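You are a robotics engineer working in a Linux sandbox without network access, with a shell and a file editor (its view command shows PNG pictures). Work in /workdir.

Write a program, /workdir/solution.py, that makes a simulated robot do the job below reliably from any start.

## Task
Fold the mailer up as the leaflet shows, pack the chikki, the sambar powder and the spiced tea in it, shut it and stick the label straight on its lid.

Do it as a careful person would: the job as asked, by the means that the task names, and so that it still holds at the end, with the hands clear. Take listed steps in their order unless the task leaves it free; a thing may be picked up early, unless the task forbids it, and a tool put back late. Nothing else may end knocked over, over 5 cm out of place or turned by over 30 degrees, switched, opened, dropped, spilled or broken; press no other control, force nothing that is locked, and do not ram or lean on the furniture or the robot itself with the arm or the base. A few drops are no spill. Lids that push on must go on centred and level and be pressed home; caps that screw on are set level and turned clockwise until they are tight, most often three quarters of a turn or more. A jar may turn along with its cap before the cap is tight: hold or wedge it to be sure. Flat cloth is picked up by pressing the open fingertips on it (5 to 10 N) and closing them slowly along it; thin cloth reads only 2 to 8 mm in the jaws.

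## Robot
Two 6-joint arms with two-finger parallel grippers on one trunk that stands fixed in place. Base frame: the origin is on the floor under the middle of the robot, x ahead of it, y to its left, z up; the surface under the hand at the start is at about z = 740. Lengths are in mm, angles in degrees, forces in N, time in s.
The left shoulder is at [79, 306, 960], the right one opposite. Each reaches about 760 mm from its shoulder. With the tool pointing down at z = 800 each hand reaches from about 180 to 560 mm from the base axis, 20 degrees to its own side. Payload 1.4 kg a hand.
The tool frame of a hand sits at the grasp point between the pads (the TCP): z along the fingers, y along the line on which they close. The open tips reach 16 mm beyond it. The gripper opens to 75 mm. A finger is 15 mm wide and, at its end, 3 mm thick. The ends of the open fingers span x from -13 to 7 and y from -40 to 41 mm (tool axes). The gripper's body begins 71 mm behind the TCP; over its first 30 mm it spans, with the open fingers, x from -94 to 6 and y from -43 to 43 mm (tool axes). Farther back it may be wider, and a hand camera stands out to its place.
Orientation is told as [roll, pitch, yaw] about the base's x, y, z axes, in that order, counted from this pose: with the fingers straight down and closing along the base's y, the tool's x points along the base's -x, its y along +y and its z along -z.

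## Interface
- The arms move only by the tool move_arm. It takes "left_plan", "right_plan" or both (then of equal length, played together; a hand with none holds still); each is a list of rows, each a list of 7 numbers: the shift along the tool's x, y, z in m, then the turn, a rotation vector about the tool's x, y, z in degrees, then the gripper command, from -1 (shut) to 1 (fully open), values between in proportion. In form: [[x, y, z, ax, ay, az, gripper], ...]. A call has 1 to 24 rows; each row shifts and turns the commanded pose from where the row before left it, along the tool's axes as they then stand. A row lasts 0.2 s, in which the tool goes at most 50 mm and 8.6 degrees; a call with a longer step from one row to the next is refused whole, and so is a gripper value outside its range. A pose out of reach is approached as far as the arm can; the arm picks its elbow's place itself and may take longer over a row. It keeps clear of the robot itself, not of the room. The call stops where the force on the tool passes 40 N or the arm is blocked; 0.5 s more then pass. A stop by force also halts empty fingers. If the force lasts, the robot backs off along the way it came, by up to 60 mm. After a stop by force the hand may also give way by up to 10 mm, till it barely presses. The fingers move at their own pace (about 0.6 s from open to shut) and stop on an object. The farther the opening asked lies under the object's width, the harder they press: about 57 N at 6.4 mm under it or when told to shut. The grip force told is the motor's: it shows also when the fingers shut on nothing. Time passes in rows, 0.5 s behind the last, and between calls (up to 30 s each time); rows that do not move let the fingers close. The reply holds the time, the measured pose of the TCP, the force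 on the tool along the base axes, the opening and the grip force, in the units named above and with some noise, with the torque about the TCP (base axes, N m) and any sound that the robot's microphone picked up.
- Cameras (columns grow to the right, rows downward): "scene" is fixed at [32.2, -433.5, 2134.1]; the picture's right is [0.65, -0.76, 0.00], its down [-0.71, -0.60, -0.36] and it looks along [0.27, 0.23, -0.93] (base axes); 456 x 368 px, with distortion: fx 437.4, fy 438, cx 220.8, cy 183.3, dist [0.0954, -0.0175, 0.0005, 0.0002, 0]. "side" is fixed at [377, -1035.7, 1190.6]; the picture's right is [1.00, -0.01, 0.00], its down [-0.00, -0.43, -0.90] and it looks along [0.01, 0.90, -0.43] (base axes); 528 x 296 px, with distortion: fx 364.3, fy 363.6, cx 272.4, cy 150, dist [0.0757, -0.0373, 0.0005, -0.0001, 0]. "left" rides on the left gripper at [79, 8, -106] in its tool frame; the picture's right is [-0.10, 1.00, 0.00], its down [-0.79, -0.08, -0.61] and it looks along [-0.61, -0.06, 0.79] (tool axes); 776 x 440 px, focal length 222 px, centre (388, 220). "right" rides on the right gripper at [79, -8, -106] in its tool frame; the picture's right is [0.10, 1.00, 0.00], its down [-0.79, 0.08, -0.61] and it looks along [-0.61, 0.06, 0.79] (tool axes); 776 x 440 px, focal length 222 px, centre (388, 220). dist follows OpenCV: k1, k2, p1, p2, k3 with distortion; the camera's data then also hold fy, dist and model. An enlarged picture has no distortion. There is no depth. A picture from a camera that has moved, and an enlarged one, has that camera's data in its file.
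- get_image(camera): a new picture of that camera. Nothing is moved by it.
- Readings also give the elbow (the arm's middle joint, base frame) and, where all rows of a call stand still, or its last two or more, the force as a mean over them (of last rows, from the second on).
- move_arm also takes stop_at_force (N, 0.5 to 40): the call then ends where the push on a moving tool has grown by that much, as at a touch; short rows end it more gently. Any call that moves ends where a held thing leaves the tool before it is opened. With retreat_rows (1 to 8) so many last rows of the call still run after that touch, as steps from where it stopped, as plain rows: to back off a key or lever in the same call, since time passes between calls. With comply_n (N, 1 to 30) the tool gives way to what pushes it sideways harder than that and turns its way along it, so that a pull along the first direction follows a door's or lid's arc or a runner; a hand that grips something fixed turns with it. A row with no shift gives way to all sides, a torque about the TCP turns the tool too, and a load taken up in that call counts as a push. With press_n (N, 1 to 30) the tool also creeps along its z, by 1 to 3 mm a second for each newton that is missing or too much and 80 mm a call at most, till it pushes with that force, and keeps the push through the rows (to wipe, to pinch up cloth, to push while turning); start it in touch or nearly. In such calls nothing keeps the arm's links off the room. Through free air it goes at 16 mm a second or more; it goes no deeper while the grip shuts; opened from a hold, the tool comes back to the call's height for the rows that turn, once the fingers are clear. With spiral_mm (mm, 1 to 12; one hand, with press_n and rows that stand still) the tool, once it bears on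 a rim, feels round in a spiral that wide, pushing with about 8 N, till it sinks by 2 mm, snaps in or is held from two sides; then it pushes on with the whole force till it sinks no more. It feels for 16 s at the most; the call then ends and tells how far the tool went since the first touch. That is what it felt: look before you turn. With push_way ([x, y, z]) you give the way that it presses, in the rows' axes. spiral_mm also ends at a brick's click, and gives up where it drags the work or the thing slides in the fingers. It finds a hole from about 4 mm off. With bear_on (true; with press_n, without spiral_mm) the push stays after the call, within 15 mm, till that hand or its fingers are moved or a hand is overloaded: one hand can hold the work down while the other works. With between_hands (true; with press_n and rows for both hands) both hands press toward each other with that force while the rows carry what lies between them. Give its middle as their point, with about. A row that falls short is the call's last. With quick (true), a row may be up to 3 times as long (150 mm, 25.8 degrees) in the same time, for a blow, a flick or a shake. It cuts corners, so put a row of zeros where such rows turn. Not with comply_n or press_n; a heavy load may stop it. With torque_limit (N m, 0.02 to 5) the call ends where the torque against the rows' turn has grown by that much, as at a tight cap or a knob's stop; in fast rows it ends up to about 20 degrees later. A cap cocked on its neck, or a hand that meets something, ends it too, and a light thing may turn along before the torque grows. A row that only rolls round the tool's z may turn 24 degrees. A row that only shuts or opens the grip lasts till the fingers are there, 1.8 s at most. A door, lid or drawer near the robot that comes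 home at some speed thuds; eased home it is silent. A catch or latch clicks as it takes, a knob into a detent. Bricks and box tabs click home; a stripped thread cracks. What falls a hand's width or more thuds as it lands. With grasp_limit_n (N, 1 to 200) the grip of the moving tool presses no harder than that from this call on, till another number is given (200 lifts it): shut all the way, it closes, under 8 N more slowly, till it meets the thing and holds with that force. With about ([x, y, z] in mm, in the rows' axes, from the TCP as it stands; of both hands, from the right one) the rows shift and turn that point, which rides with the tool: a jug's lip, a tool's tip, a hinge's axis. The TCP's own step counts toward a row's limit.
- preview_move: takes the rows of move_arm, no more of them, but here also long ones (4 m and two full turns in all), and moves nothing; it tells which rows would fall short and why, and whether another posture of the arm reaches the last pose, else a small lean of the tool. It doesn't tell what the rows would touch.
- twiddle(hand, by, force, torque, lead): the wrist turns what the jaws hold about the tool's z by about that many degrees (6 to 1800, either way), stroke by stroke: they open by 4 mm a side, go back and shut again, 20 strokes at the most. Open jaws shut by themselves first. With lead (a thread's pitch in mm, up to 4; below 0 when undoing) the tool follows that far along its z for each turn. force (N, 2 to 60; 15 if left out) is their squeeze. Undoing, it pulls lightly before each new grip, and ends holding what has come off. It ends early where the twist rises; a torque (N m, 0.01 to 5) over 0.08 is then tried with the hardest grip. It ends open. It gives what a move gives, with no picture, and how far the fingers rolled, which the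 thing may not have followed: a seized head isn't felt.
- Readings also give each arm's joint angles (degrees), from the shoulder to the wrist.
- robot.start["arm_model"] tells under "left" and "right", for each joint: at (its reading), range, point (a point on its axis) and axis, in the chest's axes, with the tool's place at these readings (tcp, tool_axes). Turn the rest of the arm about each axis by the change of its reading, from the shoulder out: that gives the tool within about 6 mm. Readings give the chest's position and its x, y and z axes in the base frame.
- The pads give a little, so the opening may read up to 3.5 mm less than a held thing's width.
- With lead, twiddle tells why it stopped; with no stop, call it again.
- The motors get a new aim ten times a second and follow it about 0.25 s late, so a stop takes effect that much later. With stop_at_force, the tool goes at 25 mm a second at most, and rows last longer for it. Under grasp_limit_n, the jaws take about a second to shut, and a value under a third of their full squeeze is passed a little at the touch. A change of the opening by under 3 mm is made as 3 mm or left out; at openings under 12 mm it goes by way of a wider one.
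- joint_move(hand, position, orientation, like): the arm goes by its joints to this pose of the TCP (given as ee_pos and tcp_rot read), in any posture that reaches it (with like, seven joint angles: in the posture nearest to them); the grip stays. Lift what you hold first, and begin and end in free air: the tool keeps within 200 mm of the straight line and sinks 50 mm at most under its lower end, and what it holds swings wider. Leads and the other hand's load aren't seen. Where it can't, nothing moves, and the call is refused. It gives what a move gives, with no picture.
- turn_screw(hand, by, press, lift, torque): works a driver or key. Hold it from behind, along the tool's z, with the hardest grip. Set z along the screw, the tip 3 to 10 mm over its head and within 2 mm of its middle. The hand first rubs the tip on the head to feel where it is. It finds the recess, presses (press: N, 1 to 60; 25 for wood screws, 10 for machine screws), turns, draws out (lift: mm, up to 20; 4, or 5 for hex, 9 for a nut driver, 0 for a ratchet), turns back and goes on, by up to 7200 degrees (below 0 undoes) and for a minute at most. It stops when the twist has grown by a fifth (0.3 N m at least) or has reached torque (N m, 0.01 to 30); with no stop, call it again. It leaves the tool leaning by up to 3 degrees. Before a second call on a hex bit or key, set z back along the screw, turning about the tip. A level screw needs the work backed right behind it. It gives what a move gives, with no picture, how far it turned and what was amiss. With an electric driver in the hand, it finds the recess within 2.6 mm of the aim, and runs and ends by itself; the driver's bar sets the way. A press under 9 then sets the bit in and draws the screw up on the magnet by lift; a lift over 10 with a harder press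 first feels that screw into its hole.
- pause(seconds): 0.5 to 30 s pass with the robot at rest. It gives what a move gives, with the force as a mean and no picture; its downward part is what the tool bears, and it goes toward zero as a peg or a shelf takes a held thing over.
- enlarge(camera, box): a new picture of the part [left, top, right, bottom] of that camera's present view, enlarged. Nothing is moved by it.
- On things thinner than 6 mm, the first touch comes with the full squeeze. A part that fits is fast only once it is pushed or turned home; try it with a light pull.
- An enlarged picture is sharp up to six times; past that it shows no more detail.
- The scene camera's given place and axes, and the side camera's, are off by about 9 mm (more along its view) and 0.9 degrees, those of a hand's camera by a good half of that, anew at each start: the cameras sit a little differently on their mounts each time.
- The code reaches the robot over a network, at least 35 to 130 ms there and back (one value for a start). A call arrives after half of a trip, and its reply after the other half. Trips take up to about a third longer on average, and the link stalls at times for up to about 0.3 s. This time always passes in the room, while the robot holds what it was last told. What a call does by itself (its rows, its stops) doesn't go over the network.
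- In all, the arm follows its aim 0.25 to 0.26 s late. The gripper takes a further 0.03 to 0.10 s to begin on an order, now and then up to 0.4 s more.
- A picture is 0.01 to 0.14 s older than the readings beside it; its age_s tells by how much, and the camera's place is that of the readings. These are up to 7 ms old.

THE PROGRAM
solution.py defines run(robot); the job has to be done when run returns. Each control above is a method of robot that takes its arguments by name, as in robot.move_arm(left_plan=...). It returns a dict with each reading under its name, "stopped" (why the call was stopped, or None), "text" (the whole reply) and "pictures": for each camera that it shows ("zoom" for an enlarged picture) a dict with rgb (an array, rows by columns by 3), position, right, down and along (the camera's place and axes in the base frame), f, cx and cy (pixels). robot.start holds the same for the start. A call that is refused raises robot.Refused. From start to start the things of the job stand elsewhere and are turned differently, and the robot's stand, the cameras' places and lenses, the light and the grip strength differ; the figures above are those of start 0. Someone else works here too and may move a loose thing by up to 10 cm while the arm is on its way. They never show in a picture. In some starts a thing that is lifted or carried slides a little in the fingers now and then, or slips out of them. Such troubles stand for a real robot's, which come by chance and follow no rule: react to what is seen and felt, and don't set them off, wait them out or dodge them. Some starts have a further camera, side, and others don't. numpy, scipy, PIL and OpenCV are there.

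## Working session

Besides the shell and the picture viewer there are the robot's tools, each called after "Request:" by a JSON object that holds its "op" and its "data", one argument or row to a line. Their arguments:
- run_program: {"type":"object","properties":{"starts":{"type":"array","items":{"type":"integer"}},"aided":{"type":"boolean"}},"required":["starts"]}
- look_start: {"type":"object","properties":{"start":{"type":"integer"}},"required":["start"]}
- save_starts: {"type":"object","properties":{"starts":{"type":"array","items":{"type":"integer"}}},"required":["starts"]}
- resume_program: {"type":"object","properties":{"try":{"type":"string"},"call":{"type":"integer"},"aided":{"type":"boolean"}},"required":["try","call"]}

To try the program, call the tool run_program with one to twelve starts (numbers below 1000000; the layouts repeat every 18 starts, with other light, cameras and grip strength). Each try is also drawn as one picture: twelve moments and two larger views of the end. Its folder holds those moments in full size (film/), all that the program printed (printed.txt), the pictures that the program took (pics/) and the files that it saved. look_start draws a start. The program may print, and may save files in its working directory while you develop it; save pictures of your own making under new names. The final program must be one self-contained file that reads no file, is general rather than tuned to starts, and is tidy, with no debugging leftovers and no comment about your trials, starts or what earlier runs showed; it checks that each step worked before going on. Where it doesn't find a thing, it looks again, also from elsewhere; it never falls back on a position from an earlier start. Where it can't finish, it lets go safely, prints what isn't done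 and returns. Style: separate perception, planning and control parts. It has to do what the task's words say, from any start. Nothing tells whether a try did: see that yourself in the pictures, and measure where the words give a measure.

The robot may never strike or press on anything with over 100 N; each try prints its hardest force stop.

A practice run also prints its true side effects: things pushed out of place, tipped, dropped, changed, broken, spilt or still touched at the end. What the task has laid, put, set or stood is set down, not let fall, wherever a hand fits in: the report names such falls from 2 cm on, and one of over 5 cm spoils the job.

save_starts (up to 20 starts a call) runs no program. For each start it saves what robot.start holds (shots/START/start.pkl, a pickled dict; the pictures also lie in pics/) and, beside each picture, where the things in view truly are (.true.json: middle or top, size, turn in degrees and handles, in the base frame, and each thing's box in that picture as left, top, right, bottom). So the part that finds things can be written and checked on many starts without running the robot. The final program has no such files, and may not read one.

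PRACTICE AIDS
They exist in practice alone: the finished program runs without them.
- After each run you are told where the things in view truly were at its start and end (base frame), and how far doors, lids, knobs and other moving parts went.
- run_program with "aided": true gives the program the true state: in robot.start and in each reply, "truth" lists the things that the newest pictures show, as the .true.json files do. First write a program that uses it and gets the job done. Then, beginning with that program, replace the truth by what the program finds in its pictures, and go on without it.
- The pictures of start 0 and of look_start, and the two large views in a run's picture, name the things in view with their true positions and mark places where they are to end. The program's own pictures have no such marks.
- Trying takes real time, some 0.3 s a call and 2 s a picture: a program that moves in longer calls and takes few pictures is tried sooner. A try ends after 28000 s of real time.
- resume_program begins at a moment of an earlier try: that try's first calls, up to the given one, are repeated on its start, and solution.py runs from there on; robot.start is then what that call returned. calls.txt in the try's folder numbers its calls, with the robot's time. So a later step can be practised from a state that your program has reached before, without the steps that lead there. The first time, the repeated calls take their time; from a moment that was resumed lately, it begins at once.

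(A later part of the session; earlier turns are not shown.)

```bash
cd /workdir && cat dev/ops.py
```

```text
def moved(shift=6,turn=1.5,**k): B.loosen(shift,turn)
def expect(d):
    for k,(v,s) in d.items(): B.expect(k,v,s)
    fix()
class Track:
    def __init__(s,h): s.h,s.off=h,np.zeros(3)
    def __call__(s,*aims,tag=None,gain=0.8,**k):
        h=s.h; why=go(h,*[a.moved(s.off) for a in aims],**k)
        e=apply(inverse(M)@h.tcp,aims[-1].on)-aims[-1].place; s.off=(s.off-gain*e).clip(-30,30); s.e=e
        if tag is not None: P('#%d'%RB.n,tag,h.name[0],'err',e,'rot',turn_of((inverse(M)@h.tcp)[:3,:3]@aims[-1].rotation.T),'off',s.off,'F',h.force@M[:3,:3],'g%.1f'%h.gap,tr())
        return why
def shove(goal,N=3):
    G=inverse(M)@goal; A={};C={}
    for h in m.hands:
        s=-h.sign; e=1 if apply(G,(s*155,0,0))[1]<0 else -1
        C[h]=Aim((s*156,e*64,0),stance(90+90*h.sign,s*5),0,(0,0,16)); A[h]=C[h].moved((s*12,e*12,0))
        swing(h,A[h].moved((0,0,50)))
    both(*[[A[h].moved((0,0,8)),A[h].moved((0,0,0)),A[h].but(push=(0,0,-N))] for h in m.hands],step=10)
    n=int(np.linalg.norm(G[:3,3])/10+abs(turn_of(G[:3,:3])[2])/4)+1
    ways=[]
    for h in m.hands:
        w=[A[h]]+[C[h].into(blend(np.eye(4),G,i/n)) for i in range(n+1)]
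        d=[unit(b.place-a.place) for a,b in zip(w,w[1:])]; d.append(d[-1])
        ways.append([a.but(push=vec(0,0,-N)+0.5*N*e) for a,e in zip(w,d)])
    both(*ways)
    both(*[[w[-1].but(push=(0,0,0)).moved((0,0,3)),w[-1].but(push=(0,0,0)).moved((0,0,70))] for w in ways])
    B.assume([0,1,3],[*goal[:2,3],heading(goal[:,0])],[10,10,3]); fix(); look(L,'shoved')
def clamp(h,name,along,width,inset,flip,press=19,top=40,lim=14,hold=2,lat=6):
    p=PANELS[name]; parent=np.eye(4); span=width-inset
    R0=rot(p.axis*-3)@tool((0,0,-1),-p.out*flip); A0=p.crease+p.axis*along+p.out*inset+EZ*1.5
    def aim(th,g,cmd,force,dz=0,on=1,lat=0):
        a=Aim(A0,rot(p.axis*th)@R0,cmd,(0,flip*g/2,16)); o=vec(0,flip*g/2*on,16)
        return a.but(on=o,place=apply(a.tcp,o),push=-EZ*force-p.out*lat).moved((0,0,dz))
    g=min(span+7,75); tip=lambda s:apply(inverse(M)@h.tcp,(0,s*flip*h.gap/2,16)); gf=lambda:'g%.1f/%.0f'%(h.gap,m.reply[h.name+'_grip_force'])
    swing(h,aim(0,g,g,0,30)); look(h,'clamp',quiet=True); T=Track(h); T(aim(0,g,g,0,10),gain=0.7); T.off[2]=0
    T(aim(0,g,g,0,0),aim(0,g,g,6,0,0),aim(0,g,g,press,0,0.55),step=4,gain=0)
    c=span-14; o=['A%.1f,z%.1f'%((tip(1)-p.crease)@p.out,tip(1)[2])]
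    m.play({h:[aim(0,span,c,press,0,0.6).moved(T.off).into(M)]*6},grasp_limit_n=lim)
    o+=[gf(),'B%.1f,z%.1f'%((tip(-1)-p.crease)@p.out-width,tip(-1)[2])]; sp=h.gap
    why=go(h,aim(0,sp,c,press,0,0.8,lat=lat),*[aim(t,sp,c,press,lat=lat) for t in np.linspace(0,top,int(top/3)+2)[1:]],ok=True); o+=[gf(),tr()]
    wait(hold); r=0.5*(top-10)+9; gg=min(h.gap+10,75)
    go(h,aim(r,sp,c,press,lat=lat/2),aim(r,sp,gg,press*.7),aim(r,sp,gg,6),aim(r,sp,gg,0,8),aim(0,sp,gg,0,60),step=20,turn=6,ok=True,grasp_limit_n=200)
    P(short(name),h.name[0],*o); moved(); r=0.42*(top-7); expect({name:(r*0.7,7)})
    if name=='back': expect({'base':(r*0.7,8)})
    m.resync(h); look(h,'clamped')
def hold(h,x,y,N=17,lean=40,gap=75):
    s=-h.sign; a=Aim((x,y,3),stance(90-90*s,s*lean),gap,(7,0,16))
    swing(h,a.moved((0,0,30))); go(h,a.moved((0,0,10))); go(h,a.moved((0,0,0)),a.but(push=(0,0,-N)),step=4)
def unhold(h,up=40):
    a=here(h).but(push=(0,0,0)); go(h,a.moved((0,0,2)),a.moved((0,0,6)),a.moved(EZ*6-a.rotation[:,2]*up))
def crease_len(name): return {'front':190,'back':190,'lid':174,'flap':165}.get(name) or {'front ear':58,'back ear':58,'wing':106,'outer':120,'top':113,'inner':112}[name[0]]
def moment(th,L): return np.sign(th)*2.2*L*np.radians(min(abs(th),0.343*abs(th)+7))
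def pad_aim(name,along,width,Rt,flip,gaps,ang=None):
    """pad of finger on side -flip pushes the edge, then its tip the face"""
    p=PANELS[name]; parent=placed(p.parent,ang or ANG); Rp=parent[:3,:3].T@Rt; k=2.2*crease_len(name)*np.pi/180
    def at_(th,over,H=0,load=1,out=0,dz=0):
        gap=gaps(th) if callable(gaps) else gaps
        Bn=p.bend(th); d=Bn[:3,:3]@p.out; n=Bn[:3,2]; edge=apply(Bn,p.crease+p.axis*along+p.out*width-EZ*1.5)
        z=Rp[:,2]; z2=unit(z-p.axis*(z@p.axis))
        if z2@n<0: tip=edge+z*over/(z@z2); rad=width
        else: tip=edge-d*over; rad=width-over
        f=n*load*k*(0.343*th+7)/rad-d*H
        return Aim(tip+p.out*out+EZ*dz,Rp,gap,(5,-flip*gap/2,16),f).into(parent)
    return at_
def face(name,spot,way,flip,gap,ang,off=0):
    """fingertips at spot (flat blank), pointing along heading `way` in the panel's plane"""
    Rt=tool((cosd(way),sind(way),0),EZ*flip)
    return Aim((*spot,1.5+off),Rt,gap,(0,0,16)).into(placed(name,ang))
def wing_aim(s,spot):
    nm=('wing',s)
    def a(back,lid,fold,lam,gap=0,load=1,axial=4,out=0,off=0):
        ang={'back':back,'lid':lid,nm:fold}; way=90+s*(90+lam)
        r=face(nm,(s*spot[0]-out*cosd(way),spot[1]-out*sind(way)),way,s,gap,ang,off)
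        Bk=placed('back',ang)[:3,:3]; V=(moment(back,190)-moment(lid,174))/62.7+0.4
        return r.but(push=load*(V*Bk[:,2]-axial*Bk[:,1]))
    return a
def deep_hold(h,x,N=16,lean=22):
    s=-h.sign; Rt=stance(90-90*s,s*lean)
    def a(y,z,g,n=0): return Aim((x+s*z*sind(lean)/cosd(lean),y,3+z),Rt,g,(7,0,16),(0,0,-n))
    swing(h,a(-45,115,75)); go(h,a(-45,40,75),step=30); go(h,a(-50,8,75),a(-52,0,75,3),step=8)
    go(h,a(-57,0,30,3),a(-59,0,0,3),a(-59,0,0,3),a(-59,0,0,3),a(-59,0,0,N),step=15,tag='deep'); moved(); expect({'base':(0,1)}); return a
def deep_off(h):
    x=here(h).but(push=(0,0,0)); go(h,x,x.but(gap=25).moved((0,0,1)),x.but(gap=25).moved((0,0,3)),x.but(gap=25).moved(-x.rotation[:,2]*90),ok=True)
def push_front(top=146):
    hold(L,-20,85,17,40)
    Rt=stance(0,30,10); flip=1 if Rt[1,1]>0 else -1
    a=pad_aim('front',-15,62.3,Rt,flip,lambda t:np.interp(t,(45,100),(75,25))); th=ANG['front']; ov=62*sind(th)
    swing(R,a(th,ov,0,0,14,40)); moved(3,1); look(R,'front'); T=Track(R)
    T(a(th,ov,0,0,12,10)); T(a(th,ov,0,0,12,0),a(th,ov,0,0,12,0).but(push=(0,0,-2)),step=5,gain=0)
    T(a(th,ov,3,0,0,0).but(push=(0,3,-2)),a(th,ov,5,0.3),step=4,tag='edge',gain=0)
    H=lambda t:np.interp(t,(10,30,60,90),(6,4,1,0)); O=lambda t:np.interp(t,(50,90),(ov,18))
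    ts=[th,30,50,70,90,108,124,136,top,top]
    for t0,t1 in zip(ts,ts[1:]):
        T(*[a(t,O(t),H(t)) for t in np.linspace(t0,t1,5)[1:]],tag=t1,gain=0.6)
    expect({'front':(top,5),('front ear',1):(-25,10),('front ear',-1):(-25,10)}); look(R,'over'); wait(5); show(R)
    go(R,*[a(t,18,0,(t-90)/(top-90)).moved(T.off*(t-90)/(top-90)) for t in np.linspace(top,90,5)],a(80,18,0,0),a(80,18,0,0,0,50))
    expect({'front':(87,5),('front ear',1):(-12,8),('front ear',-1):(-12,8)}); unhold(L); look(R,'front done')
def raise_back(h,top=148):
    s=-h.sign; nm=('wing',s); a=wing_aim(s,(105,170)); o=other(h); fold=35
    def ready(lam):
        b,l,w=ANG['back'],ANG['lid'],ANG[nm]; Lid=placed('lid',ANG)
        return b,l,a(b,l,fold,lam,32,0).moved(-Lid[:3,2]*(fold-w)/5.5),Lid[:3,:3]@vec(s*cosd(lam),sind(lam),0)*55
    b,l,x,out=ready(10); swing(h,x.moved(out+EZ*10),keep=True); B.loosen(0,0,[0,1,4,3]+[1]*13); look(h,'wing'); b,l,x,out=ready(10); T=Track(h)
    T(x.moved(out*0.8)); T(x,tag='in'); T(*[a(b,l,fold,10,0,0)]*3,tag='shut',gain=0); st=dict(bias=0,now=(b,l,fold))
    def to(p,lam,load=1,gain=0.7,n=5):
        T(*[a(*q,lam,0,load) for q in np.linspace(st['now'],p,n)[1:]],gain=0); st['now']=p
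        x=a(*p,lam); got=inverse(M)@h.tcp; dphi=turn_of(got[:3,:3]@x.rotation.T)[0]; Bk=placed('back',{'back':p[0]}); Ld=placed('lid',{'back':p[0],'lid':p[1]})
        felt=p[0]+np.degrees((T.e-Ld[:3,2]*np.radians(dphi)*48)@Bk[:3,2]/62.7); phi=p[0]+p[1]+dphi
        expect({'back':(felt+st['bias'],8),'lid':(phi-felt-st['bias'],10),nm:(p[2],5),'base':(1,3),'front':(ANG['front'],3)}); moved(1.5,0.7)
        i,j=B.index('back'),B.index('lid'); B.observe(lambda:vec(B.values[i]+B.values[j]),vec(phi),3.0,[i,j])
        if look(o,str(np.round(p)),quiet=True)>0.45: st['bias']=ANG['back']-felt
        miss=p[0]-ANG['back']; T.off=T.off+gain*Bk[:3,2]*np.radians(miss)*62.7
        P('#%d'%RB.n,np.round(p),'felt %.0f phi %.0f seen %.0f %.0f'%(felt,phi,ANG['back'],ANG['lid']),'e',T.e,'off',T.off,'F',h.force@M[:3,:3],tr()); return miss
    for p in ((50,-8),(80,-15),(100,-20),(112,-25)): to((*p,fold),10)
    wait(2); T.off*=0.3; to((66,-13,fold),10,0.2,0); T.off*=0
    b,l=ANG['back']-2,ANG['lid']; T(*[a(b,l,fold,10,14,0)]*2,*[a(b,l,fold,t,14,0) for t in (15,20,26,32,32)],gain=0,tag='regrip'); T(*[a(b,l,fold,32,0,0)]*3,gain=0,tag='shut'); st['now']=(b,l,fold)
    for p in ((100,-32),(122,-44),(138,-51),(top,-55)): miss=to((*p,30),32)
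    for i in range(3):
        if abs(miss)<2: break
        miss=to((top,-55,30),32,n=4)
    zoom('side',(0,30,60),90); wait(5); off=T.off; end=(88,-29,5)
    go(h,*[a(*p[:3],32,0,p[3]).moved(off*p[3]) for p in np.linspace((top,-55,30,1),(*end,0),8)[1:]],tag='return')
    go(h,a(*end,32,30,0),a(*end,32,30,0),a(*end,32,30,0,out=50),tag='off',ok=True)
    moved(3,1); expect({'back':(end[0],6),'lid':(end[1],8),nm:(10,8)}); look(h,'passed')
def touching(a,n):
    """the same aim, with the closed fingertips' foremost point along n at the place"""
    d=n@a.rotation; b=hand_balls(a.gap)[:8]; w=np.exp(b@d/1.5); c=w@b/w.sum()
    return a.but(on=c+d*((b@d).max()+1.8-c@d))
def poke(name,spot,ang,force=0,off=0,side=1):
    """fingertips on a panel's outer (side 1) or inner face, pushing along its normal"""
    Fr=placed(name,{**ANG,**ang}); n=Fr[:3,2]*side
    return Aim(apply(Fr,(*spot,1.5-1.5*side))-n*off,FINGERS_DOWN,0,(0,0,14),n*force),n
def plan_pokes(h,pokes,tag='',rots=STANCES):
    """pokes: (name, spot, angles, force, off)"""
    made=[poke(*p) for p in pokes]
    aims=plan(h,[(a.moved(-n*4),rots,p[2],[p[0]],12) for (a,n),p in zip(made,pokes)],tag=tag)
    return [touching(a.but(rotation=b.rotation),n) for (a,n),b in zip(made,aims)]
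def ear_grip(name,psi,flip,ang,gap=0,r=39,z=34,out=0):
    p=PANELS[name]; s,e=p.out[0],np.sign(p.crease[1]); d=vec(-s*sind(psi),-e*cosd(psi),0)
    return Aim(vec(p.crease[0]+s*r,e*(59+z),1.5)-d*out,tool(d,EZ*flip),gap,(0,0,16)).into(placed(name,{**ANG,**ang}))
def best_of(h,options,tag='',arm=True):
    """options: {key: [(aim, angles, touched, working)]}"""
    keys=list(options); least=np.full(len(keys),9.0)
    for i,(a,an,t,w) in enumerate(options[keys[0]]):
        T=np.array([options[k][i][0].into(M).tcp for k in keys]); q,mar=h.errors.reading_for(T)
        e=np.min([mar/14,*room(h,{**ANG,**an},t,arm).eases(arm_balls(h.errors,q,a.gap),w).values()],0); least=np.minimum(least,e)
    k=keys[least.argmax()]; P('best',tag,h.name[0],k,'%.2f'%least.max(),*[score(h,a,{**ANG,**an},t,w,arm) for a,an,t,w in options[k]]); return k
def ear(h,name,top=146):
    w=PANELS[name].parent; w0=min(ANG[w],84); th=ANG[name]; tilt=8*(w=='back'); ts=np.linspace(th+12,top,7); rest=0.657*(top-10.6)
    def opts(psi,flip):
        first={name:th+12,w:ANG[w]+tilt*0}
        return [(ear_grip(name,psi,flip,first,20,out=o),{},[name],100) for o in (35,0)]+[(ear_grip(name,psi,flip,{name:t,w:w0},3),{name:t,w:w0},[name],100) for t in ts[1:]]
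    psi,flip=best_of(h,{(psi,flip):opts(psi,flip) for psi in range(-10,61,5) for flip in SIDES},short(name),False)
    s=-h.sign; steady(other(h),[(-s*140,y) for y in (-40,0,40)],[x[0] for x in opts(psi,flip)[::2]+opts(psi,flip)[-1:]])
    def start(out,gap=20):
        a=ear_grip(name,psi,flip,{name:ANG[name]+12},gap,out=out); b=ear_grip(name,psi,flip,{},gap,out=out); return a.moved(ear_grip(name,psi,flip,{}).place-ear_grip(name,psi,flip,{name:ANG[name]+12}).place)
    swing(h,start(50),keep=True); look(h,'ear',quiet=True); T=Track(h); T(start(35)); T(start(0),tag='at',step=20,gain=0.5)
    g=lambda t,gap=0,out=0:ear_grip(name,psi,flip,{name:t,w:w0},gap,out=out)
    T(*[start(0,0)]*3,gain=0,tag='shut')
    for a,b in ((ts[0],ts[2]),(ts[2],ts[4]),(ts[4],ts[6])): T(*[g(t) for t in np.linspace(a,b,9)[1:]],gain=0,tag=round(b),turn=7); P('   tq',m.reply[h.name+'_ft_torque'])
    lag=-turn_of((inverse(M)@h.tcp)[:3,:3]@g(top).rotation.T)@placed(w,{w:w0})[:3,:3]@PANELS[name].axis
    T(*[g(top+lag)]*6,gain=0,tag='lag %.1f'%lag); wait(4); show(h); P('   tq',m.reply[h.name+'_ft_torque'])
    T(*[g(t) for t in np.linspace(top,rest,9)[1:]],gain=0,turn=7,tag='back'); P('   tq',m.reply[h.name+'_ft_torque'])
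    go(h,g(rest,20),g(rest,20),g(rest,20),g(rest,20,50),ok=True); expect({name:(rest,8)}); moved(2,1); look(h,'ear done')
def steady(h,spots,sweep,N=17,angles=({},),z=3,touched=['table','base',('outer',1),('outer',-1)]):
    """press the blank down with hand h, clear of the other hand's aims"""
    o=other(h); swept=np.array([balls(o,a) for a in sweep])
    if h.aim.push.any():
        if arm_gap(h.balls(),swept)>18 and min(abs(here(h).place[0]-x) for x,y in spots)<20: return
        unhold(h)
    best=None; rots=M[:3,:3]@STANCES[STANCES[:,2,2]<-0.6]
    for x,y in spots:
        a=Aim((x,y,z+4),FINGERS_DOWN,0,(0,0,14)).into(M); e=9
        for i,an in enumerate(angles):
            q,ee=rate_stances(h.errors,a,rots,Room(M,{**ANG,**an},BLOCKS,swept if i==0 else None,touched),12); e=np.minimum(e,ee)
        v=np.minimum(e,1.5)-0.5*(1+rots[:,2,2])-0.1*(q[:,5]/100)**2
        if best is None or v.max()>best[0]: best=v.max(),(x,y),M[:3,:3].T@rots[v.argmax()]
    a=touching(Aim((*best[1],z),best[2],0),-EZ); P('steady',h.name[0],'%.2f'%best[0],best[1],desc(a.rotation))
    swing(h,a.moved(-a.rotation[:,2]*35))
    if z>10: look(h,'steady',quiet=True)
    T=Track(h); T(a.moved((0,0,8))); T(a,a.but(push=(0,0,-N)),step=4,gain=0,tag='steady' if z>10 else None)
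def strip(s,outer,rel,first=0): return {('outer',s):outer,('top',s):(rel-first)/2,('inner',s):(rel+first)/2}
def side_tool(s,lean,pitch,yaw=0): return rot(EZ*yaw)@rot(EY*s*lean)@rot(EX*pitch)@stance(-90)
def raise_side(h,s,hold=True):
    nm=('inner',s); names=[nm,('outer',s),('top',s),'table']; y=-s   # finger on tool side y*flip is the outer one
    def grip(ang,pitch,gap=0,out=0,y0=0):
        al=sum(ang.values()); Rt=side_tool(s,90-al,pitch)
        return Aim(apply(placed(nm,ang),(s*(217+out),y0,1.5)),Rt,gap,(0,0,16))
    def scoop(pitch,x,z=1,gap=30,lean=52):
        Rt=side_tool(s,lean,pitch); k=np.sign(Rt[0,1]*s); return Aim((s*x,0,z),Rt,gap,(0,k*(gap/2+3),16))
    way=[strip(s,12,28,14),strip(s,30,24,14),strip(s,60,20,14),strip(s,90,18,14)]
    def opts(pitch): return [(scoop(pitch,245,4),{},names,30),(scoop(pitch,220,4),{},names,30)]+[(grip(a,pitch,3),a,names,30) for a in way]
    pitch=best_of(h,{p:opts(p) for p in range(-20,25,5)},'raise',False)
    if hold: steady(other(h),[(-s*x,yy) for x in (10,40) for yy in (-15,15)],[o[0] for o in opts(pitch)[2:]]+[roll_aim(s,a,l,10) for a,l in ((150,25),(270,0))],angles=[{},strip(s,90,90)])
    swing(h,scoop(pitch,255,40),keep=True); look(h,'scoop'); T=Track(h); T(scoop(pitch,245,10)); T(scoop(pitch,242,2),gain=0.6)
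    T(scoop(pitch,228,1),scoop(pitch,218,2).but(push=(-s*1,0,0)),step=6,gain=0)
    a=grip(way[0],pitch); T(*[scoop(pitch,218,2).toward(a,t) for t in (.25,.5,.75,1,1,1)],gain=0,tag='shut')
    for a,b in zip(way,way[1:]):
        T(*[grip({k:a[k]+(b[k]-a[k])*t for k in a},pitch) for t in (.25,.5,.75,1)],gain=0.5,step=20)
    wait(3); show(h); end=strip(s,52,16,14)
    T(*[grip({k:b[k]+(end[k]-b[k])*t for k in a},pitch) for t in (.25,.5,.75,1)],gain=0,step=20)
    go(h,*[grip(end,pitch,25)]*3,grip(end,pitch,25,45),ok=True); expect({k:(v,7) for k,v in end.items()}); moved(2,1); look(h,'raised')
def roll_aim(s,alpha,lean,pitch,outer=90,d=42,gap=None,y0=-8,off=0):
    """the inner finger's tip on the inner wall at absolute angle alpha, the outer finger at the outer wall"""
    ang=strip(s,outer,alpha-outer); Fr=placed(('inner',s),ang); tip=apply(Fr,(s*(168.1+d),y0,-off)); Rt=side_tool(s,lean,pitch); k=-np.sign(Rt[0,1]*s)
    if gap is None:
        top=apply(placed(('outer',s),ang),(s*161.2,y0,0)); across=-k*Rt[:,1]
        gap=np.clip(max((top-tip)@across,(s*99.7-tip[0])/across[0])+np.interp(alpha,(170,200),(10,0)),0,70)
    back=np.interp(alpha,(150,210),(3.5,0))
    return Aim(tip,Rt,gap,(0,k*(gap/2+back),16))
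def roll_side(h,s):
    nm=('inner',s); names=[nm,('outer',s),('top',s)]; o0=ANG['outer',s]; a0=sum(ANG[k] for k in names)
    path=[(a0,38,o0,60),(110,35,70,60),(135,32,80,60),(160,27,87,60),(180,22,87,None),(200,14,87,None),(220,6,88,None),(240,0,89,None),(255,0,90,None),(270,0,90,None)]
    def opts(pitch): return [(roll_aim(s,a,l,pitch,o,gap=g),strip(s,o,a-o),names+[('front ear',s),('back ear',s)]*(a>170),80) for a,l,o,g in path]
    pitch=best_of(h,{p:opts(p) for p in range(-10,25,5)},'roll')
    first=lambda off:roll_aim(s,sum(ANG[k] for k in names),38,pitch,ANG['outer',s],gap=60,off=off,d=46)
    swing(h,first(25),keep=True); look(h,'roll'); T=Track(h); T(first(12))
    for a,l,o,g in path[1:]:
        x=roll_aim(s,a,l,pitch,o,gap=g,d=46); ang=strip(s,o,a-o); n=placed(nm,ang)[:3,2]; f=n*moment((a-o)/2,112)/46
        x=x.but(push=f*(np.interp(a,(180,220),(1,0)),1,1)-EX*s*np.interp(a,(135,180,220),(0,1.5,0))-EZ*np.interp(a,(180,240),(0,3)))
        T(x,gain=0.5 if a<200 else vec(0,0,0.5),tag=a if a>170 else None,step=10,ok=True); sound()
        if a in(240,): zoom('side',(s*60,0,40),50)
    T(*[x.but(gap=0,place=apply(x.tcp,(0,0,16)),on=(0,0,16))]*4,gain=0,tag='pinch',ok=True); sound(); zoom('side',(s*60,0,40),50); wait(2)
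    x=here(h).but(push=(0,0,0)); go(h,*[x.but(gap=30)]*4,tag='open',ok=True); go(h,x.but(gap=30).moved(-x.rotation[:,2]*75),tag='up'); expect({k:(90,4) for k in names}); moved(2,1); look(h,'rolled')
def sound():
    for l in m.reply['text'].split('\n'):
        if 'click' in l or 'sound' in l.lower() or 'hear' in l: P('   SOUND',l[:200])
def ear_hold(h,name,sweep,N=14):
    w=PANELS[name].parent; o=other(h); swept=np.array([balls(o,a) for a in sweep]); w0=ANG[w]; th=min(ANG[name],86)
    if h.aim.push.any(): unhold(h); m.resync(h)
    g=lambda psi,flip,wa,gap,out=0:ear_grip(name,psi,flip,{w:wa,name:th},gap,r=37,z=36,out=out)
    best=None
    for psi in range(-30,50,5):
        for flip in SIDES:
            e=[]
            for wa,gap,out in ((w0,22,30),(w0,22,0),(90,3,0)):
                a=g(psi,flip,wa,gap,out); d=Room(M,{**ANG,w:wa},BLOCKS,swept if wa==90 else None,[name]).eases(balls(h,a),100); d['reach']=h.margin(a.into(M))/14; e.append(min((v,str(k)) for k,v in d.items()))
            v=min(min(e)[0],1.3)-abs(psi)/200
            if best is None or v>best[0]: best=v,psi,flip,e
    _,psi,flip,e=best; P('ear hold',psi,flip,[('%.2f'%v,k) for v,k in e])
    swing(h,g(psi,flip,w0,22,50)); look(h,'ear hold'); w0=ANG[w]; th=ANG[name]; T=Track(h); T(g(psi,flip,w0,22,30)); T(g(psi,flip,w0,22,0),gain=0.5,tag='at'); T(*[g(psi,flip,w0,0)]*4,gain=0,tag='shut')
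    T(*[g(psi,flip,wa,0).but(push=(0,0,-n)) for wa,n in zip(np.linspace(w0,91,6),np.linspace(3,N,6))],gain=0,tag='upright'); expect({w:(90,2)})
def wall_aim(s,gap,dz=0,N=0,pitch=15,y=-12,lean=0): 
    Rt=side_tool(s,lean,pitch); return Aim(vec(s*94.8,y,40)-Rt[:,2]*dz,Rt,gap,(0,0,16),(0,0,-N))
def wall_hold(h,s,N=12,**k):
    swing(h,wall_aim(s,32,50,**k),keep=True); T=Track(h); T(wall_aim(s,32,32,**k)); T(wall_aim(s,32,0,**k),gain=0.5); T(*[wall_aim(s,0,**k)]*4,wall_aim(s,0,0,N,**k),gain=0,tag='wall held')
def let_go(h,gap=25,back=60):
    x=here(h).but(push=(0,0,0)); go(h,x,*[x.but(gap=gap)]*3,x.but(gap=gap).moved(-x.rotation[:,2]*back),ok=True)
def eases_of(h,aims,rm,working):
    q,mar=h.errors.reading_for(np.array([a.into(M).tcp for a in aims]))
    return np.min([mar/14,*rm.eases(arm_balls(h.errors,q,aims[0].gap),working).values()],0)
def pinch_hold(h,sweep,angles,N=12):
    o=other(h); swept=np.array([balls(o,a) for a in sweep]); s=-h.sign; C=[]
    walls=['front',('outer',s),('top',s),('inner',s),('front ear',s),('back ear',s)]
    if EXTRA.get('held')==h.name and arm_gap(h.balls(),swept)>15 and min(room(h,{**ANG,**an},walls+['base','table'],False).gap(h.balls()) for an in angles)>6: return
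    if EXTRA.get('held'): let_go(L if EXTRA['held']=='left' else R); EXTRA['held']=None
    for flip in SIDES:
        for t in range(-45,46,15):
            C+=[face('front',(s*x,-100),90+t,flip,0,ANG) for x in (30,55,70)]+[face(('outer',s),(s*139,y),90+s*90+t,flip,0,ANG,3.4) for y in (-35,-15,10)]
    e=np.min([eases_of(h,[a.but(gap=12) for a in C],Room(M,{**ANG,**an},BLOCKS,swept if i==0 else None,walls),40) for i,an in enumerate(angles)],0)
    e=np.minimum(e,eases_of(h,[a.but(gap=30).moved(-a.rotation[:,2]*30) for a in C],room(h,None,walls,False),40))
    v=np.minimum(e,1.4)-0.5*(1+np.array([a.rotation[2,2] for a in C])); a=C[v.argmax()]; P('pinch hold',h.name[0],'%.2f'%e[v.argmax()],a.place,desc(a.rotation))
    g=lambda gap,out=0:a.but(gap=gap).moved(-a.rotation[:,2]*out)
    swing(h,g(30,50)); T=Track(h); T(g(30,32)); T(g(30),gain=0.5); T(*[g(0)]*4,g(0).but(push=(0,0,-N)),gain=0); EXTRA['held']=h.name
def bend(h,name,spots,ways,top,hold,lids=(-25,-10,5),leave=None):
    th=ANG[name]; l00=ANG['lid']; rest=max(0.635*(top-10.6),th); ts=np.linspace(0,1,7)
    def g(k,l,t,gap=0,out=0):
        spot,way,flip=k[:3]; return face(name,vec(*spot)-out*vec(cosd(way),sind(way)),way,flip,gap,{**ANG,'lid':l,name:t})
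    last=lambda k:leave-10 if leave else np.clip(l00,k[4]-10,k[4]+10)
    def path(k): return [(l00,th)]+[(np.interp(t,(0,.35,1),(l00,k[3],k[4])),th+(top-th)*t) for t in ts[1:]]
    def opts(k): return [(g(k,l00,th,34,42),{},[name],100)]+[(g(k,l,t,3),{'lid':l,name:t},[name],100) for l,t in path(k)]+[(g(k,last(k),rest,34,55),{'lid':last(k),name:rest},[name],100)]
    O={(sp,w,f,a,b):None for sp in spots for w in ways for f in SIDES for a in lids for b in lids}
    keys=list(O); oo=[opts(k) for k in keys]; least=np.full(len(keys),1.3)
    for i in range(len(oo[0])):
        groups={}
        for j,o in enumerate(oo): groups.setdefault(tuple(o[i][1].values()),[]).append(j)
        for js in groups.values(): least[js]=np.minimum(least[js],eases_of(h,[oo[j][i][0] for j in js],room(h,{**ANG,**oo[js[0]][i][1]},[name],False),100))
    j=(least-np.array([abs(k[3]-l00)+abs(k[4]-k[3]) for k in keys])/200).argmax(); k=keys[j]; P('bend',short(name),h.name[0],k,*[score(h,a,{**ANG,**an},t,w,False) for a,an,t,w in oo[j]])
    if least[j]<0.1: raise Halt('no grip')
    top_hold(other(h),[o[0] for o in oo[j][::2]+oo[j][-2:]],[o[1] for o in oo[j][1::3]])
    swing(h,g(k,l00,th,34,42),keep=True); look(h,'bend',quiet=True); th,l00=ANG[name],ANG['lid']; T=Track(h); T(g(k,l00,th,34,35)); T(g(k,l00,th,34),step=20,gain=0.5); T(*[g(k,l00,th)]*3,gain=0)
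    if h.gap<1: raise Halt('missed')
    p=path(k)
    for i in (0,2,4): T(*[g(k,*x) for a,b in zip(p[i:i+2],p[i+1:i+3]) for x in np.linspace(a,b,5)[1:]],gain=0.3,turn=7)
    wait(hold); show(h)
    le=leave or last(k); T(*[g(k,*x) for x in np.linspace((k[4],top),(le,rest),9)[1:]],gain=0,turn=7)
    if leave: wait(3); le-=10; T(g(k,le,rest),gain=0)
    go(h,*[g(k,le,rest,34)]*3,g(k,le,rest,34,60),ok=True); expect({name:(rest,8),'lid':(le,5)}); moved(2,1); look(h,'bent')
def seat(h,s):
    a=touching(Aim((s*94.8,-15,66),side_tool(s,0,10),0),-EZ); swing(h,a.moved((0,0,40))); look(h,'seat'); T=Track(h); T(a.moved((0,0,10))); T(a,a.but(push=(0,0,-12)),step=4,gain=0,tag='seated'); sound(); unhold(h); show(h)

def walls(s): return ['front',('outer',s),('top',s),('inner',s),('front ear',s),('back ear',s)]
def top_hold(h,sweep,angles,N=14):
    s=-h.sign; steady(h,[(s*94.8,y) for y in (-40,-15)],sweep,N,angles,66,walls(s))
def tracks(Ts,ways,gain=0.5,tag=None,**k):
    why=both(*[[a.moved(T.off) for a in w] for T,w in zip(Ts,ways)],**k)
    for T,w in zip(Ts,ways): T.e=apply(inverse(M)@T.h.tcp,w[-1].on)-w[-1].place; T.off=(T.off-gain*T.e).clip(-30,30)
    if tag is not None: P('#%d'%RB.n,tag,*[x for T in Ts for x in (T.h.name[0],'e',T.e,'F',T.h.force@M[:3,:3])],tr())
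    if why: raise Halt(why)
def wings_in(end=53):
    l0=ANG['lid']; rest={s:ANG['wing',s] for s in SIDES}; l1=max(l0,0)
    def pk(s,l,w,off=0):
        nm=('wing',s); f=2.2*106*np.radians(max(w-rest[s],0))/38
        return (nm,(s*125,200),{'lid':l,nm:w},f,off)
    steps=lambda s:[pk(s,l0,rest[s],15),pk(s,l1,94),pk(s,25,94),pk(s,end,92)]
    rots={}
    for h in m.hands:
        s=-h.sign; e=9
        for p in steps(s):
            a,n=poke(*p); q,ee=rate_stances(h.errors,a.moved(-n*4).into(M),M[:3,:3]@STANCES,room(h,{**ANG,**p[2]},[p[0]],False),12); e=np.minimum(e,ee)
        v=np.minimum(e,1.2)-0.7*(1-STANCES[:,0,2]*-s)-0.1*(q[:,5]/100)**2; rots[h]=STANCES[v.argmax()]; P('wings in',h.name[0],'%.2f'%e[v.argmax()],desc(rots[h]))
    def aim(h,*p,drag=0):
        a,n=poke(*pk(-h.sign,*p)); a=touching(a.but(rotation=rots[h]),n); arm=a.place-vec(a.place[0],59,64.5)
        return a.but(push=a.push+cross(EX,arm)/(arm@arm)*drag/2)
    for h in m.hands:
        if h.aim.push.any(): unhold(h)
    for h in m.hands: swing(h,aim(h,l0,rest[-h.sign],25),keep=True); look(h,'wing',quiet=True)
    l0=ANG['lid']; rest={s:ANG['wing',s] for s in SIDES}; Ts=[Track(h) for h in m.hands]
    tracks(Ts,[[aim(h,l0,rest[-h.sign],8)] for h in m.hands],0.8)
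    tracks(Ts,[[aim(h,l0+(l1-l0)*t,rest[-h.sign]+(95-rest[-h.sign])*t) for t in np.linspace(0,1,5)] for h in m.hands],0.7,'pressed',step=6)
    for a,b in ((l1,15),(15,35),(35,end)):
        tracks(Ts,[[aim(h,l,95 if l<40 else 92,drag=moment(l,174)+20) for l in np.linspace(a,b,5)[1:]] for h in m.hands],0.6,b,step=6)
    wait(3); zoom('side',(0,0,90),70)
    both(*[[aim(h,end,88).but(push=(0,0,0)).moved(T.off*0),aim(h,end,88,40).but(push=(0,0,0)).moved((0,0,20))] for h,T in zip(m.hands,Ts)])
    expect({'lid':(end-6,8),('wing',1):(88,1),('wing',-1):(88,1)}); moved(4,1.5); look(R,'wings in')
def drag_box(h,goal):
    s=-h.sign; wall_hold(h,s,1); a=wall_aim(s,0,0,1); G=inverse(M)@goal; T=Track(h)
    T(*[a.into(blend(np.eye(4),G,t)) for t in np.linspace(0,1,5)[1:]],step=15); T(a.into(G),tag='dragged'); let_go(h,30)
    B.assume([0,1,3],[*goal[:2,3],heading(goal[:,0])],[6,6,2]); fix(); look(h,'dragged')
```

```bash
cd /workdir && cat parts/10_geometry.py parts/15_mailer.py parts/20_kinematics.py parts/25_shapes.py
```

```text
import itertools

import cv2
import numpy as np

# ============================================================================
# Geometry: poses are 4 x 4 matrices, lengths mm, angles degrees
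# ============================================================================

EX, EY, EZ = np.eye(3)
FINGERS_DOWN = np.diag([-1.0, 1.0, -1.0])


def vec(*values):
    return np.array(values, float)


def unit(v):
    return v / np.linalg.norm(v)


def cross(a, b):
    return vec(a[1] * b[2] - a[2] * b[1], a[2] * b[0] - a[0] * b[2], a[0] * b[1] - a[1] * b[0])


def sind(angle):
    return np.sin(np.radians(angle))


def cosd(angle):
    return np.cos(np.radians(angle))


def wrap(angle, period=360.0):
    return (angle + period / 2) % period - period / 2


def rot(turn):
    """Rotation matrix of a rotation vector."""
    return cv2.Rodrigues(np.radians(np.asarray(turn, float)))[0]


def turn_of(rotation):
    """Rotation vector of a rotation matrix."""
    skew = vec(rotation[2, 1] - rotation[1, 2], rotation[0, 2] - rotation[2, 0], rotation[1, 0] - rotation[0, 1]) / 2
    sine, cosine = np.linalg.norm(skew), (np.trace(rotation) - 1) / 2
    if cosine < -0.99:
        return np.degrees(cv2.Rodrigues(np.ascontiguousarray(rotation))[0].ravel())
    return np.degrees(skew * (np.arctan2(sine, cosine) / sine if sine > 1e-9 else 1.0))


def pose(position=(0, 0, 0), rotation=np.eye(3)):
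    result = np.zeros(rotation.shape[:-2] + (4, 4))
    result[..., :3, :3], result[..., :3, 3], result[..., 3, 3] = rotation, position, 1
    return result


def nudge(six):
    """Pose of a shift and a rotation vector."""
    return pose(six[:3], rot(six[3:6]))


def inverse(frame):
    return pose(-frame[:3, 3] @ frame[:3, :3], frame[:3, :3].T)


def apply(frame, points):
    return np.asarray(points, float) @ frame[:3, :3].T + frame[:3, 3]


def turned(point, turn):
    """Pose that turns about an axis through a point."""
    rotation = rot(turn)
    return pose(point - rotation @ point, rotation)


def difference(a, b):
    """Shift and turn from pose a to pose b, along a's axes."""
    step = inverse(a) @ b
    return np.r_[step[:3, 3], turn_of(step[:3, :3])]


def blend(a, b, part):
    return a @ nudge(difference(a, b) * part)


def shifted(frame, shift):
    return pose(shift) @ frame


def heading(direction):
    return np.degrees(np.arctan2(direction[1], direction[0]))


def dot(a, b):
    return (a * b).sum(-1)


def units(vectors):
    return vectors / (np.linalg.norm(vectors, axis=-1, keepdims=True) + 1e-9)


def step(value, low, high):
    return np.clip((value - low) / (high - low), 0, 1)


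def tool_axes(pointing, closing):
    """The tool's rotation with the fingers pointing one way and closing as nearly along another as can be."""
    z = unit(np.array(pointing, float))
    y = unit(closing - z * (z @ closing))
    return np.stack([cross(y, z), y, z], 1)


# ============================================================================
# The mailer: x along its length, y toward the lid, z up from the table
# ============================================================================

CARD = 3.0
SIDES = (1, -1)


class Panel:
    """A panel of the flat blank: its parent, a point of its crease, the way out from there, and its outline."""

    def __init__(self, parent, crease, out, outline):
        self.parent, self.crease, self.out = parent, vec(*crease, CARD / 2), vec(*out, 0)
        self.axis, self.outline = cross(self.out, EZ), np.array(outline, float)

    def bend(self, angle):
        return turned(self.crease, self.axis * angle)


def mirrored(half, axis):
    """An outline from one half of it."""
    flip = vec(-1, 1) if axis == 0 else vec(1, -1)
    return list(half) + [point * flip for point in np.array(half, float)[::-1]]


def make_panels():
    notch = [(11 * cosd(a), -121.3 + 11 * sind(a)) for a in (0, 36, 72)]
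    corner = [(60.3 + 22 * cosd(a), 271.8 + 22 * sind(a)) for a in (0, 30, 60, 90)]
    ear = np.array([(94.8, 62), (146, 62), (150, 66), (150, 103.5), (125, 117.7), (94.8, 120)])
    wing = np.array([(87, 124), (103.5, 129.7), (114, 137), (125, 149.5), (135, 163), (140.8, 173.5), (140.8, 211.5),
                     (87, 230.5)])
    panels = {
        "base": Panel(None, (0, 59), (0, -1), mirrored([(98.2, -59), (98.2, 59)], 0)),
        "front": Panel("base", (0, -59), (0, -1), mirrored([(94.8, -59), (94.8, -121.3)] + notch, 0)),
        "back": Panel("base", (0, 59), (0, 1), mirrored([(94.8, 59), (94.8, 121.7)], 0)),
        "lid": Panel("back", (0, 121.7), (0, 1), mirrored([(87, 121.7), (87, 236.6)], 0)),
        "flap": Panel("lid", (0, 236.6), (0, 1), mirrored([(82.3, 236.6)] + corner, 0)),
    }
    for s in SIDES:
        def strip(parent, half):
            return Panel(parent, (s * half[0][0], 0), (s, 0), mirrored([(s * x, y) for x, y in half], 1))

        panels["front ear", s] = Panel("front", (s * 94.8, -91), (s, 0), ear * (s, -1))
        panels["back ear", s] = Panel("back", (s * 94.8, 91), (s, 0), ear * (s, 1))
        panels["wing", s] = Panel("lid", (s * 87, 177), (s, 0), wing * (s, 1))
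        panels["outer", s] = strip("base", [(98.2, 60.3), (161.2, 60.3)])
        panels["top", s] = strip(("outer", s), [(161.2, 56.4), (168.1, 56.4)])
        panels["inner", s] = strip(("top", s), [(168.1, 56.2), (229.5, 52.5), (229.5, 42), (232, 42), (232, 20),
                                                (229.5, 20)])
    return panels


PANELS = make_panels()
NAMES = list(PANELS)
SLOTS = [np.array([(89.3, 19), (94.5, 19), (94.5, 43), (89.3, 43)]) * (s, t) for s in SIDES for t in SIDES]


def placed(name, angles):
    """The pose that takes a panel from the flat blank to where these crease angles put it.

    The base has an angle, too: the weight of the lid can tip it up about its back crease.
    """
    panel = PANELS[name]
    bend = panel.bend(angles.get(name, 0.0))
    return bend if panel.parent is None else placed(panel.parent, angles) @ bend


def all_placed(angles):
    frames = {None: np.eye(4)}
    for name, panel in PANELS.items():
        frames[name] = frames[panel.parent] @ panel.bend(angles.get(name, 0.0))
    return np.array([frames[name] for name in NAMES])


def hangs_on(name, other):
    return name is not None and (name == other or hangs_on(PANELS[name].parent, other))

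# ============================================================================
# The arms' kinematics
# ============================================================================

class Linkage:
    """Closed-form kinematics of one arm, with its measures from the robot's arm model.

    The six angles are: swing, shoulder, elbow, wrist pitch, wrist yaw, roll.
    """

    LIMITS = np.array([[-140, 140], [-88, 118], [2, 175], [-88, 88], [-88, 88], [-118, 118]], float)

    def __init__(self, model, chest):
        used = [i for i, (low, high) in enumerate(model["range"]) if high > low]
        point, axis = np.array(model["point"])[used] + chest, np.array(model["axis"])[used]
        tcp, (tool_x, _, tool_z) = np.array(model["tcp"]) + chest, np.array(model["tool_axes"])
        self.foot = vec(point[0, 0], point[0, 1], point[1, 2])
        self.offset = np.linalg.norm(point[1, :2] - point[0, :2])
        self.upper = np.linalg.norm(point[2] - point[1])
        self.fore = np.linalg.norm(point[3] - point[2])
        bend = np.arccos(unit(point[2] - point[1]) @ unit(point[3] - point[2]))
        self.crank = model["at"][used[2]] - np.degrees(bend)
        wrist = point[4] - axis[4] * ((point[4] - point[3]) @ axis[4])
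        self.wrist = np.linalg.norm(wrist - point[3])
        self.tool = vec((tcp - wrist) @ tool_x, 0, (tcp - wrist) @ tool_z)

    def chain(self, q):
        """For one posture or many: the TCP's pose, and a point and the axis of each joint."""
        swing, shoulder_angle, elbow_angle, pitch, yaw, roll = q.T[..., None]
        out, side = EX * cosd(swing) + EY * sind(swing), EY * cosd(swing) - EX * sind(swing)
        fore, pitch = shoulder_angle + elbow_angle - self.crank, shoulder_angle + elbow_angle + pitch - 90
        ahead, above = out * cosd(pitch) - EZ * sind(pitch), out * sind(pitch) + EZ * cosd(pitch)
        shoulder = self.foot + self.offset * out
        elbow = shoulder + self.upper * (out * sind(shoulder_angle) + EZ * cosd(shoulder_angle))
        knuckle = elbow + self.fore * (out * sind(fore) + EZ * cosd(fore))
        wrist = knuckle + self.wrist * ahead
        z, across = ahead * cosd(yaw) + side * sind(yaw), side * cosd(yaw) - ahead * sind(yaw)
        axes = np.stack([across * sind(roll) - above * cosd(roll), across * cosd(roll) + above * sind(roll), z], -1)
        points = np.stack([self.foot + 0 * out, shoulder, elbow, knuckle, wrist, wrist], -2)
        return pose(wrist + axes @ self.tool, axes), points, np.stack([EZ + 0 * out, side, side, side, above, z], -2)

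    def forward(self, q):
        return self.chain(q)[0]

    def solve(self, tcp):
        """For one pose or many: the joint angles, and how far the arm is from being stretched out."""
        x, y, z, place = (tcp[..., :3, column] for column in range(4))
        reach = (place - tcp[..., :3, :3] @ self.tool - self.foot).T
        swing = heading(reach)
        out = np.multiply.outer(cosd(swing), EX) + np.multiply.outer(sind(swing), EY)
        pitch = heading((dot(z, out), -z[..., 2]))
        above = (out.T * sind(pitch)).T + np.multiply.outer(cosd(pitch), EZ)
        u = np.hypot(reach[0], reach[1]) - self.offset - self.wrist * cosd(pitch)
        v = reach[2] + self.wrist * sind(pitch)
        cosine = (u * u + v * v - self.upper ** 2 - self.fore ** 2) / (2 * self.upper * self.fore)
        bend = np.degrees(np.arccos(np.clip(cosine, -1, 1)))
        shoulder = heading((v, u)) - heading((self.upper + self.fore * cosd(bend), self.fore * sind(bend)))
        elbow = bend + self.crank
        yaw = np.degrees(np.arcsin(np.clip(z[..., 1] * cosd(swing) - z[..., 0] * sind(swing), -1, 1)))
        roll = heading((-dot(x, above), dot(y, above)))
        q = np.stack([swing, shoulder, elbow, pitch + 90 - shoulder - elbow, yaw, roll], -1)
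        return q, self.upper + self.fore - np.hypot(u, v)


class Errors:
    """How an arm and its camera truly differ from their readings."""

    # joint zeros, the foot's pose, sag per metre of lever, the camera's pose on the hand, the last posture's own part
    SPREAD = np.r_[1, 1, 1, 2.5, 2.5, 3, [4] * 3, [0.7] * 3, [1.5] * 4, [6] * 3, [0.6] * 3, [0.25] * 3, [0.6] * 3]
    LOCAL = slice(22, 28)

    def __init__(self, linkage, mount):
        self.linkage, self.mount, self.values = linkage, mount, np.zeros(len(self.SPREAD))
        self.posture = np.zeros(6)

    def likeness(self, q):
        """How much of what was seen at the last posture holds at this one."""
        return np.exp(-((q - self.posture) ** 2).sum(-1) / (2 * 45 ** 2))

    def joint_error(self, q):
        tcp, points, axes = self.linkage.chain(q)
        lever = (tcp[..., :3, :] @ vec(-40, 0, -110, 1))[..., None, :] - points
        torque = (lever[..., 0] * axes[..., 1] - lever[..., 1] * axes[..., 0]) / 1000
        local = np.multiply.outer(self.likeness(q), self.values[self.LOCAL])
        return self.values[:6] + np.r_[0, self.values[12:16], 0] * torque + local

    def foot_error(self):
        return pose(self.values[6:9]) @ turned(self.linkage.foot, self.values[9:12])

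    def true_tcp(self, q):
        return self.foot_error() @ self.linkage.forward(q + self.joint_error(q))

    def true_mount(self):
        return pose(self.mount[:3, 3] + self.values[16:19], rot(self.values[19:22]) @ self.mount[:3, :3])

    def reading_for(self, tcp):
        """The joint readings at which the TCP truly has this pose, and their distance from a limit."""
        q, slack = self.linkage.solve(inverse(self.foot_error()) @ tcp)
        q = q - self.joint_error(q)
        limits = self.linkage.LIMITS
        return q, np.minimum(slack / 2 + 1, np.minimum(q - limits[:, 0], limits[:, 1] - q).min(-1))


def read_pose(position, angles):
    """Pose of a position and [roll, pitch, yaw] as the robot tells them."""
    return pose(position, rot(EZ * angles[2]) @ rot(EY * angles[1]) @ rot(EX * angles[0]) @ FINGERS_DOWN)


def told_angles(tcp):
    r = tcp[:3, :3] @ FINGERS_DOWN
    return [heading((r[2, 2], r[2, 1])), heading((np.hypot(r[0, 0], r[1, 0]), -r[2, 0])), heading(r[:, 0])]


# ============================================================================
# The room that a hand takes up, as balls in its tool frame
# ============================================================================

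def make_hand_balls():
    """Rows of x, y, z, radius and the side (0 for the body) that a ball moves to as the jaws open."""
    balls = []
    for back in (2, 6, 11, 17, 24, 32, 41, 51, 62):
        radius = np.interp(back, (0, 20, 40, 55, 68), (3, 9, 15, 20, 25)) / 2
        heel = np.interp(back, (0, 20, 40, 55, 68), (-8, -23, -45, -68, -95))
        for x in np.linspace(7 - radius, heel + radius, 2 + int((7 - heel) / (2.2 * radius + 3))):
            balls += [(x, s * radius, 16 - back, radius, s) for s in SIDES]
    balls += [(x, y, -73, 13, 0) for x in (-7, -32, -57, -82) for y in (-37, -12, 12, 37)]
    balls += [(-44, 0, z, 33, 0) for z in (-105, -135, -165, -195)]
    balls += [(x, 0, z, 11, 0) for x, z in ((0, -125), (20, -128), (40, -131), (62, -131))]
    return np.array(balls + [(88, 0, -118, 22, 0)], float)


HAND_BALLS = make_hand_balls()
RADII = np.r_[HAND_BALLS[:, 3], 33, 33, 33, 42, 38, 36, 36, 36, 38, 45]
STOUT = RADII > 4


def hand_balls(gap):
    return HAND_BALLS[:, :3] + np.outer(HAND_BALLS[:, 4], EY) * gap / 2


def arm_balls(errors, q, gap):
    """For one posture or many: the centres of balls (of RADII) that cover a hand, its wrist and its forearm."""
    tcp, points, axes = errors.linkage.chain(q + errors.joint_error(q))
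    elbow, knuckle, wrist, above = points[..., 2, :], points[..., 3, :], points[..., 4, :], axes[..., 4, :]
    links = [wrist + above * 35, wrist + above * 65, (wrist + knuckle) / 2 + above * 45]
    links += [knuckle + (elbow - knuckle) * part for part in (0, 0.15, 0.3, 0.45, 0.6, 0.8, 1)]
    hand = hand_balls(gap) @ np.swapaxes(tcp[..., :3, :3], -1, -2) + tcp[..., None, :3, 3]
    return apply(errors.foot_error(), np.concatenate([hand, np.stack(links, -2)], -2))


def arm_distance(points, balls):
    """How far points lie from an arm in one posture or several; the slim ends of its fingers are left out."""
    centres, flat = balls[..., STOUT, :].reshape(-1, 3), points.reshape(-1, 3)
    least = np.full(len(flat), np.inf, np.float32)
    x, y, z = np.float32(flat.T)
    for (a, b, c), radius in zip(np.float32(centres), itertools.cycle(np.float32(RADII[STOUT]))):
        np.minimum(least, np.sqrt((x - a) ** 2 + (y - b) ** 2 + (z - c) ** 2) - radius, out=least)
    return least.reshape(points.shape[:-1])


def arm_gap(a, b):
    return (arm_distance(a, b) - RADII).min()
```

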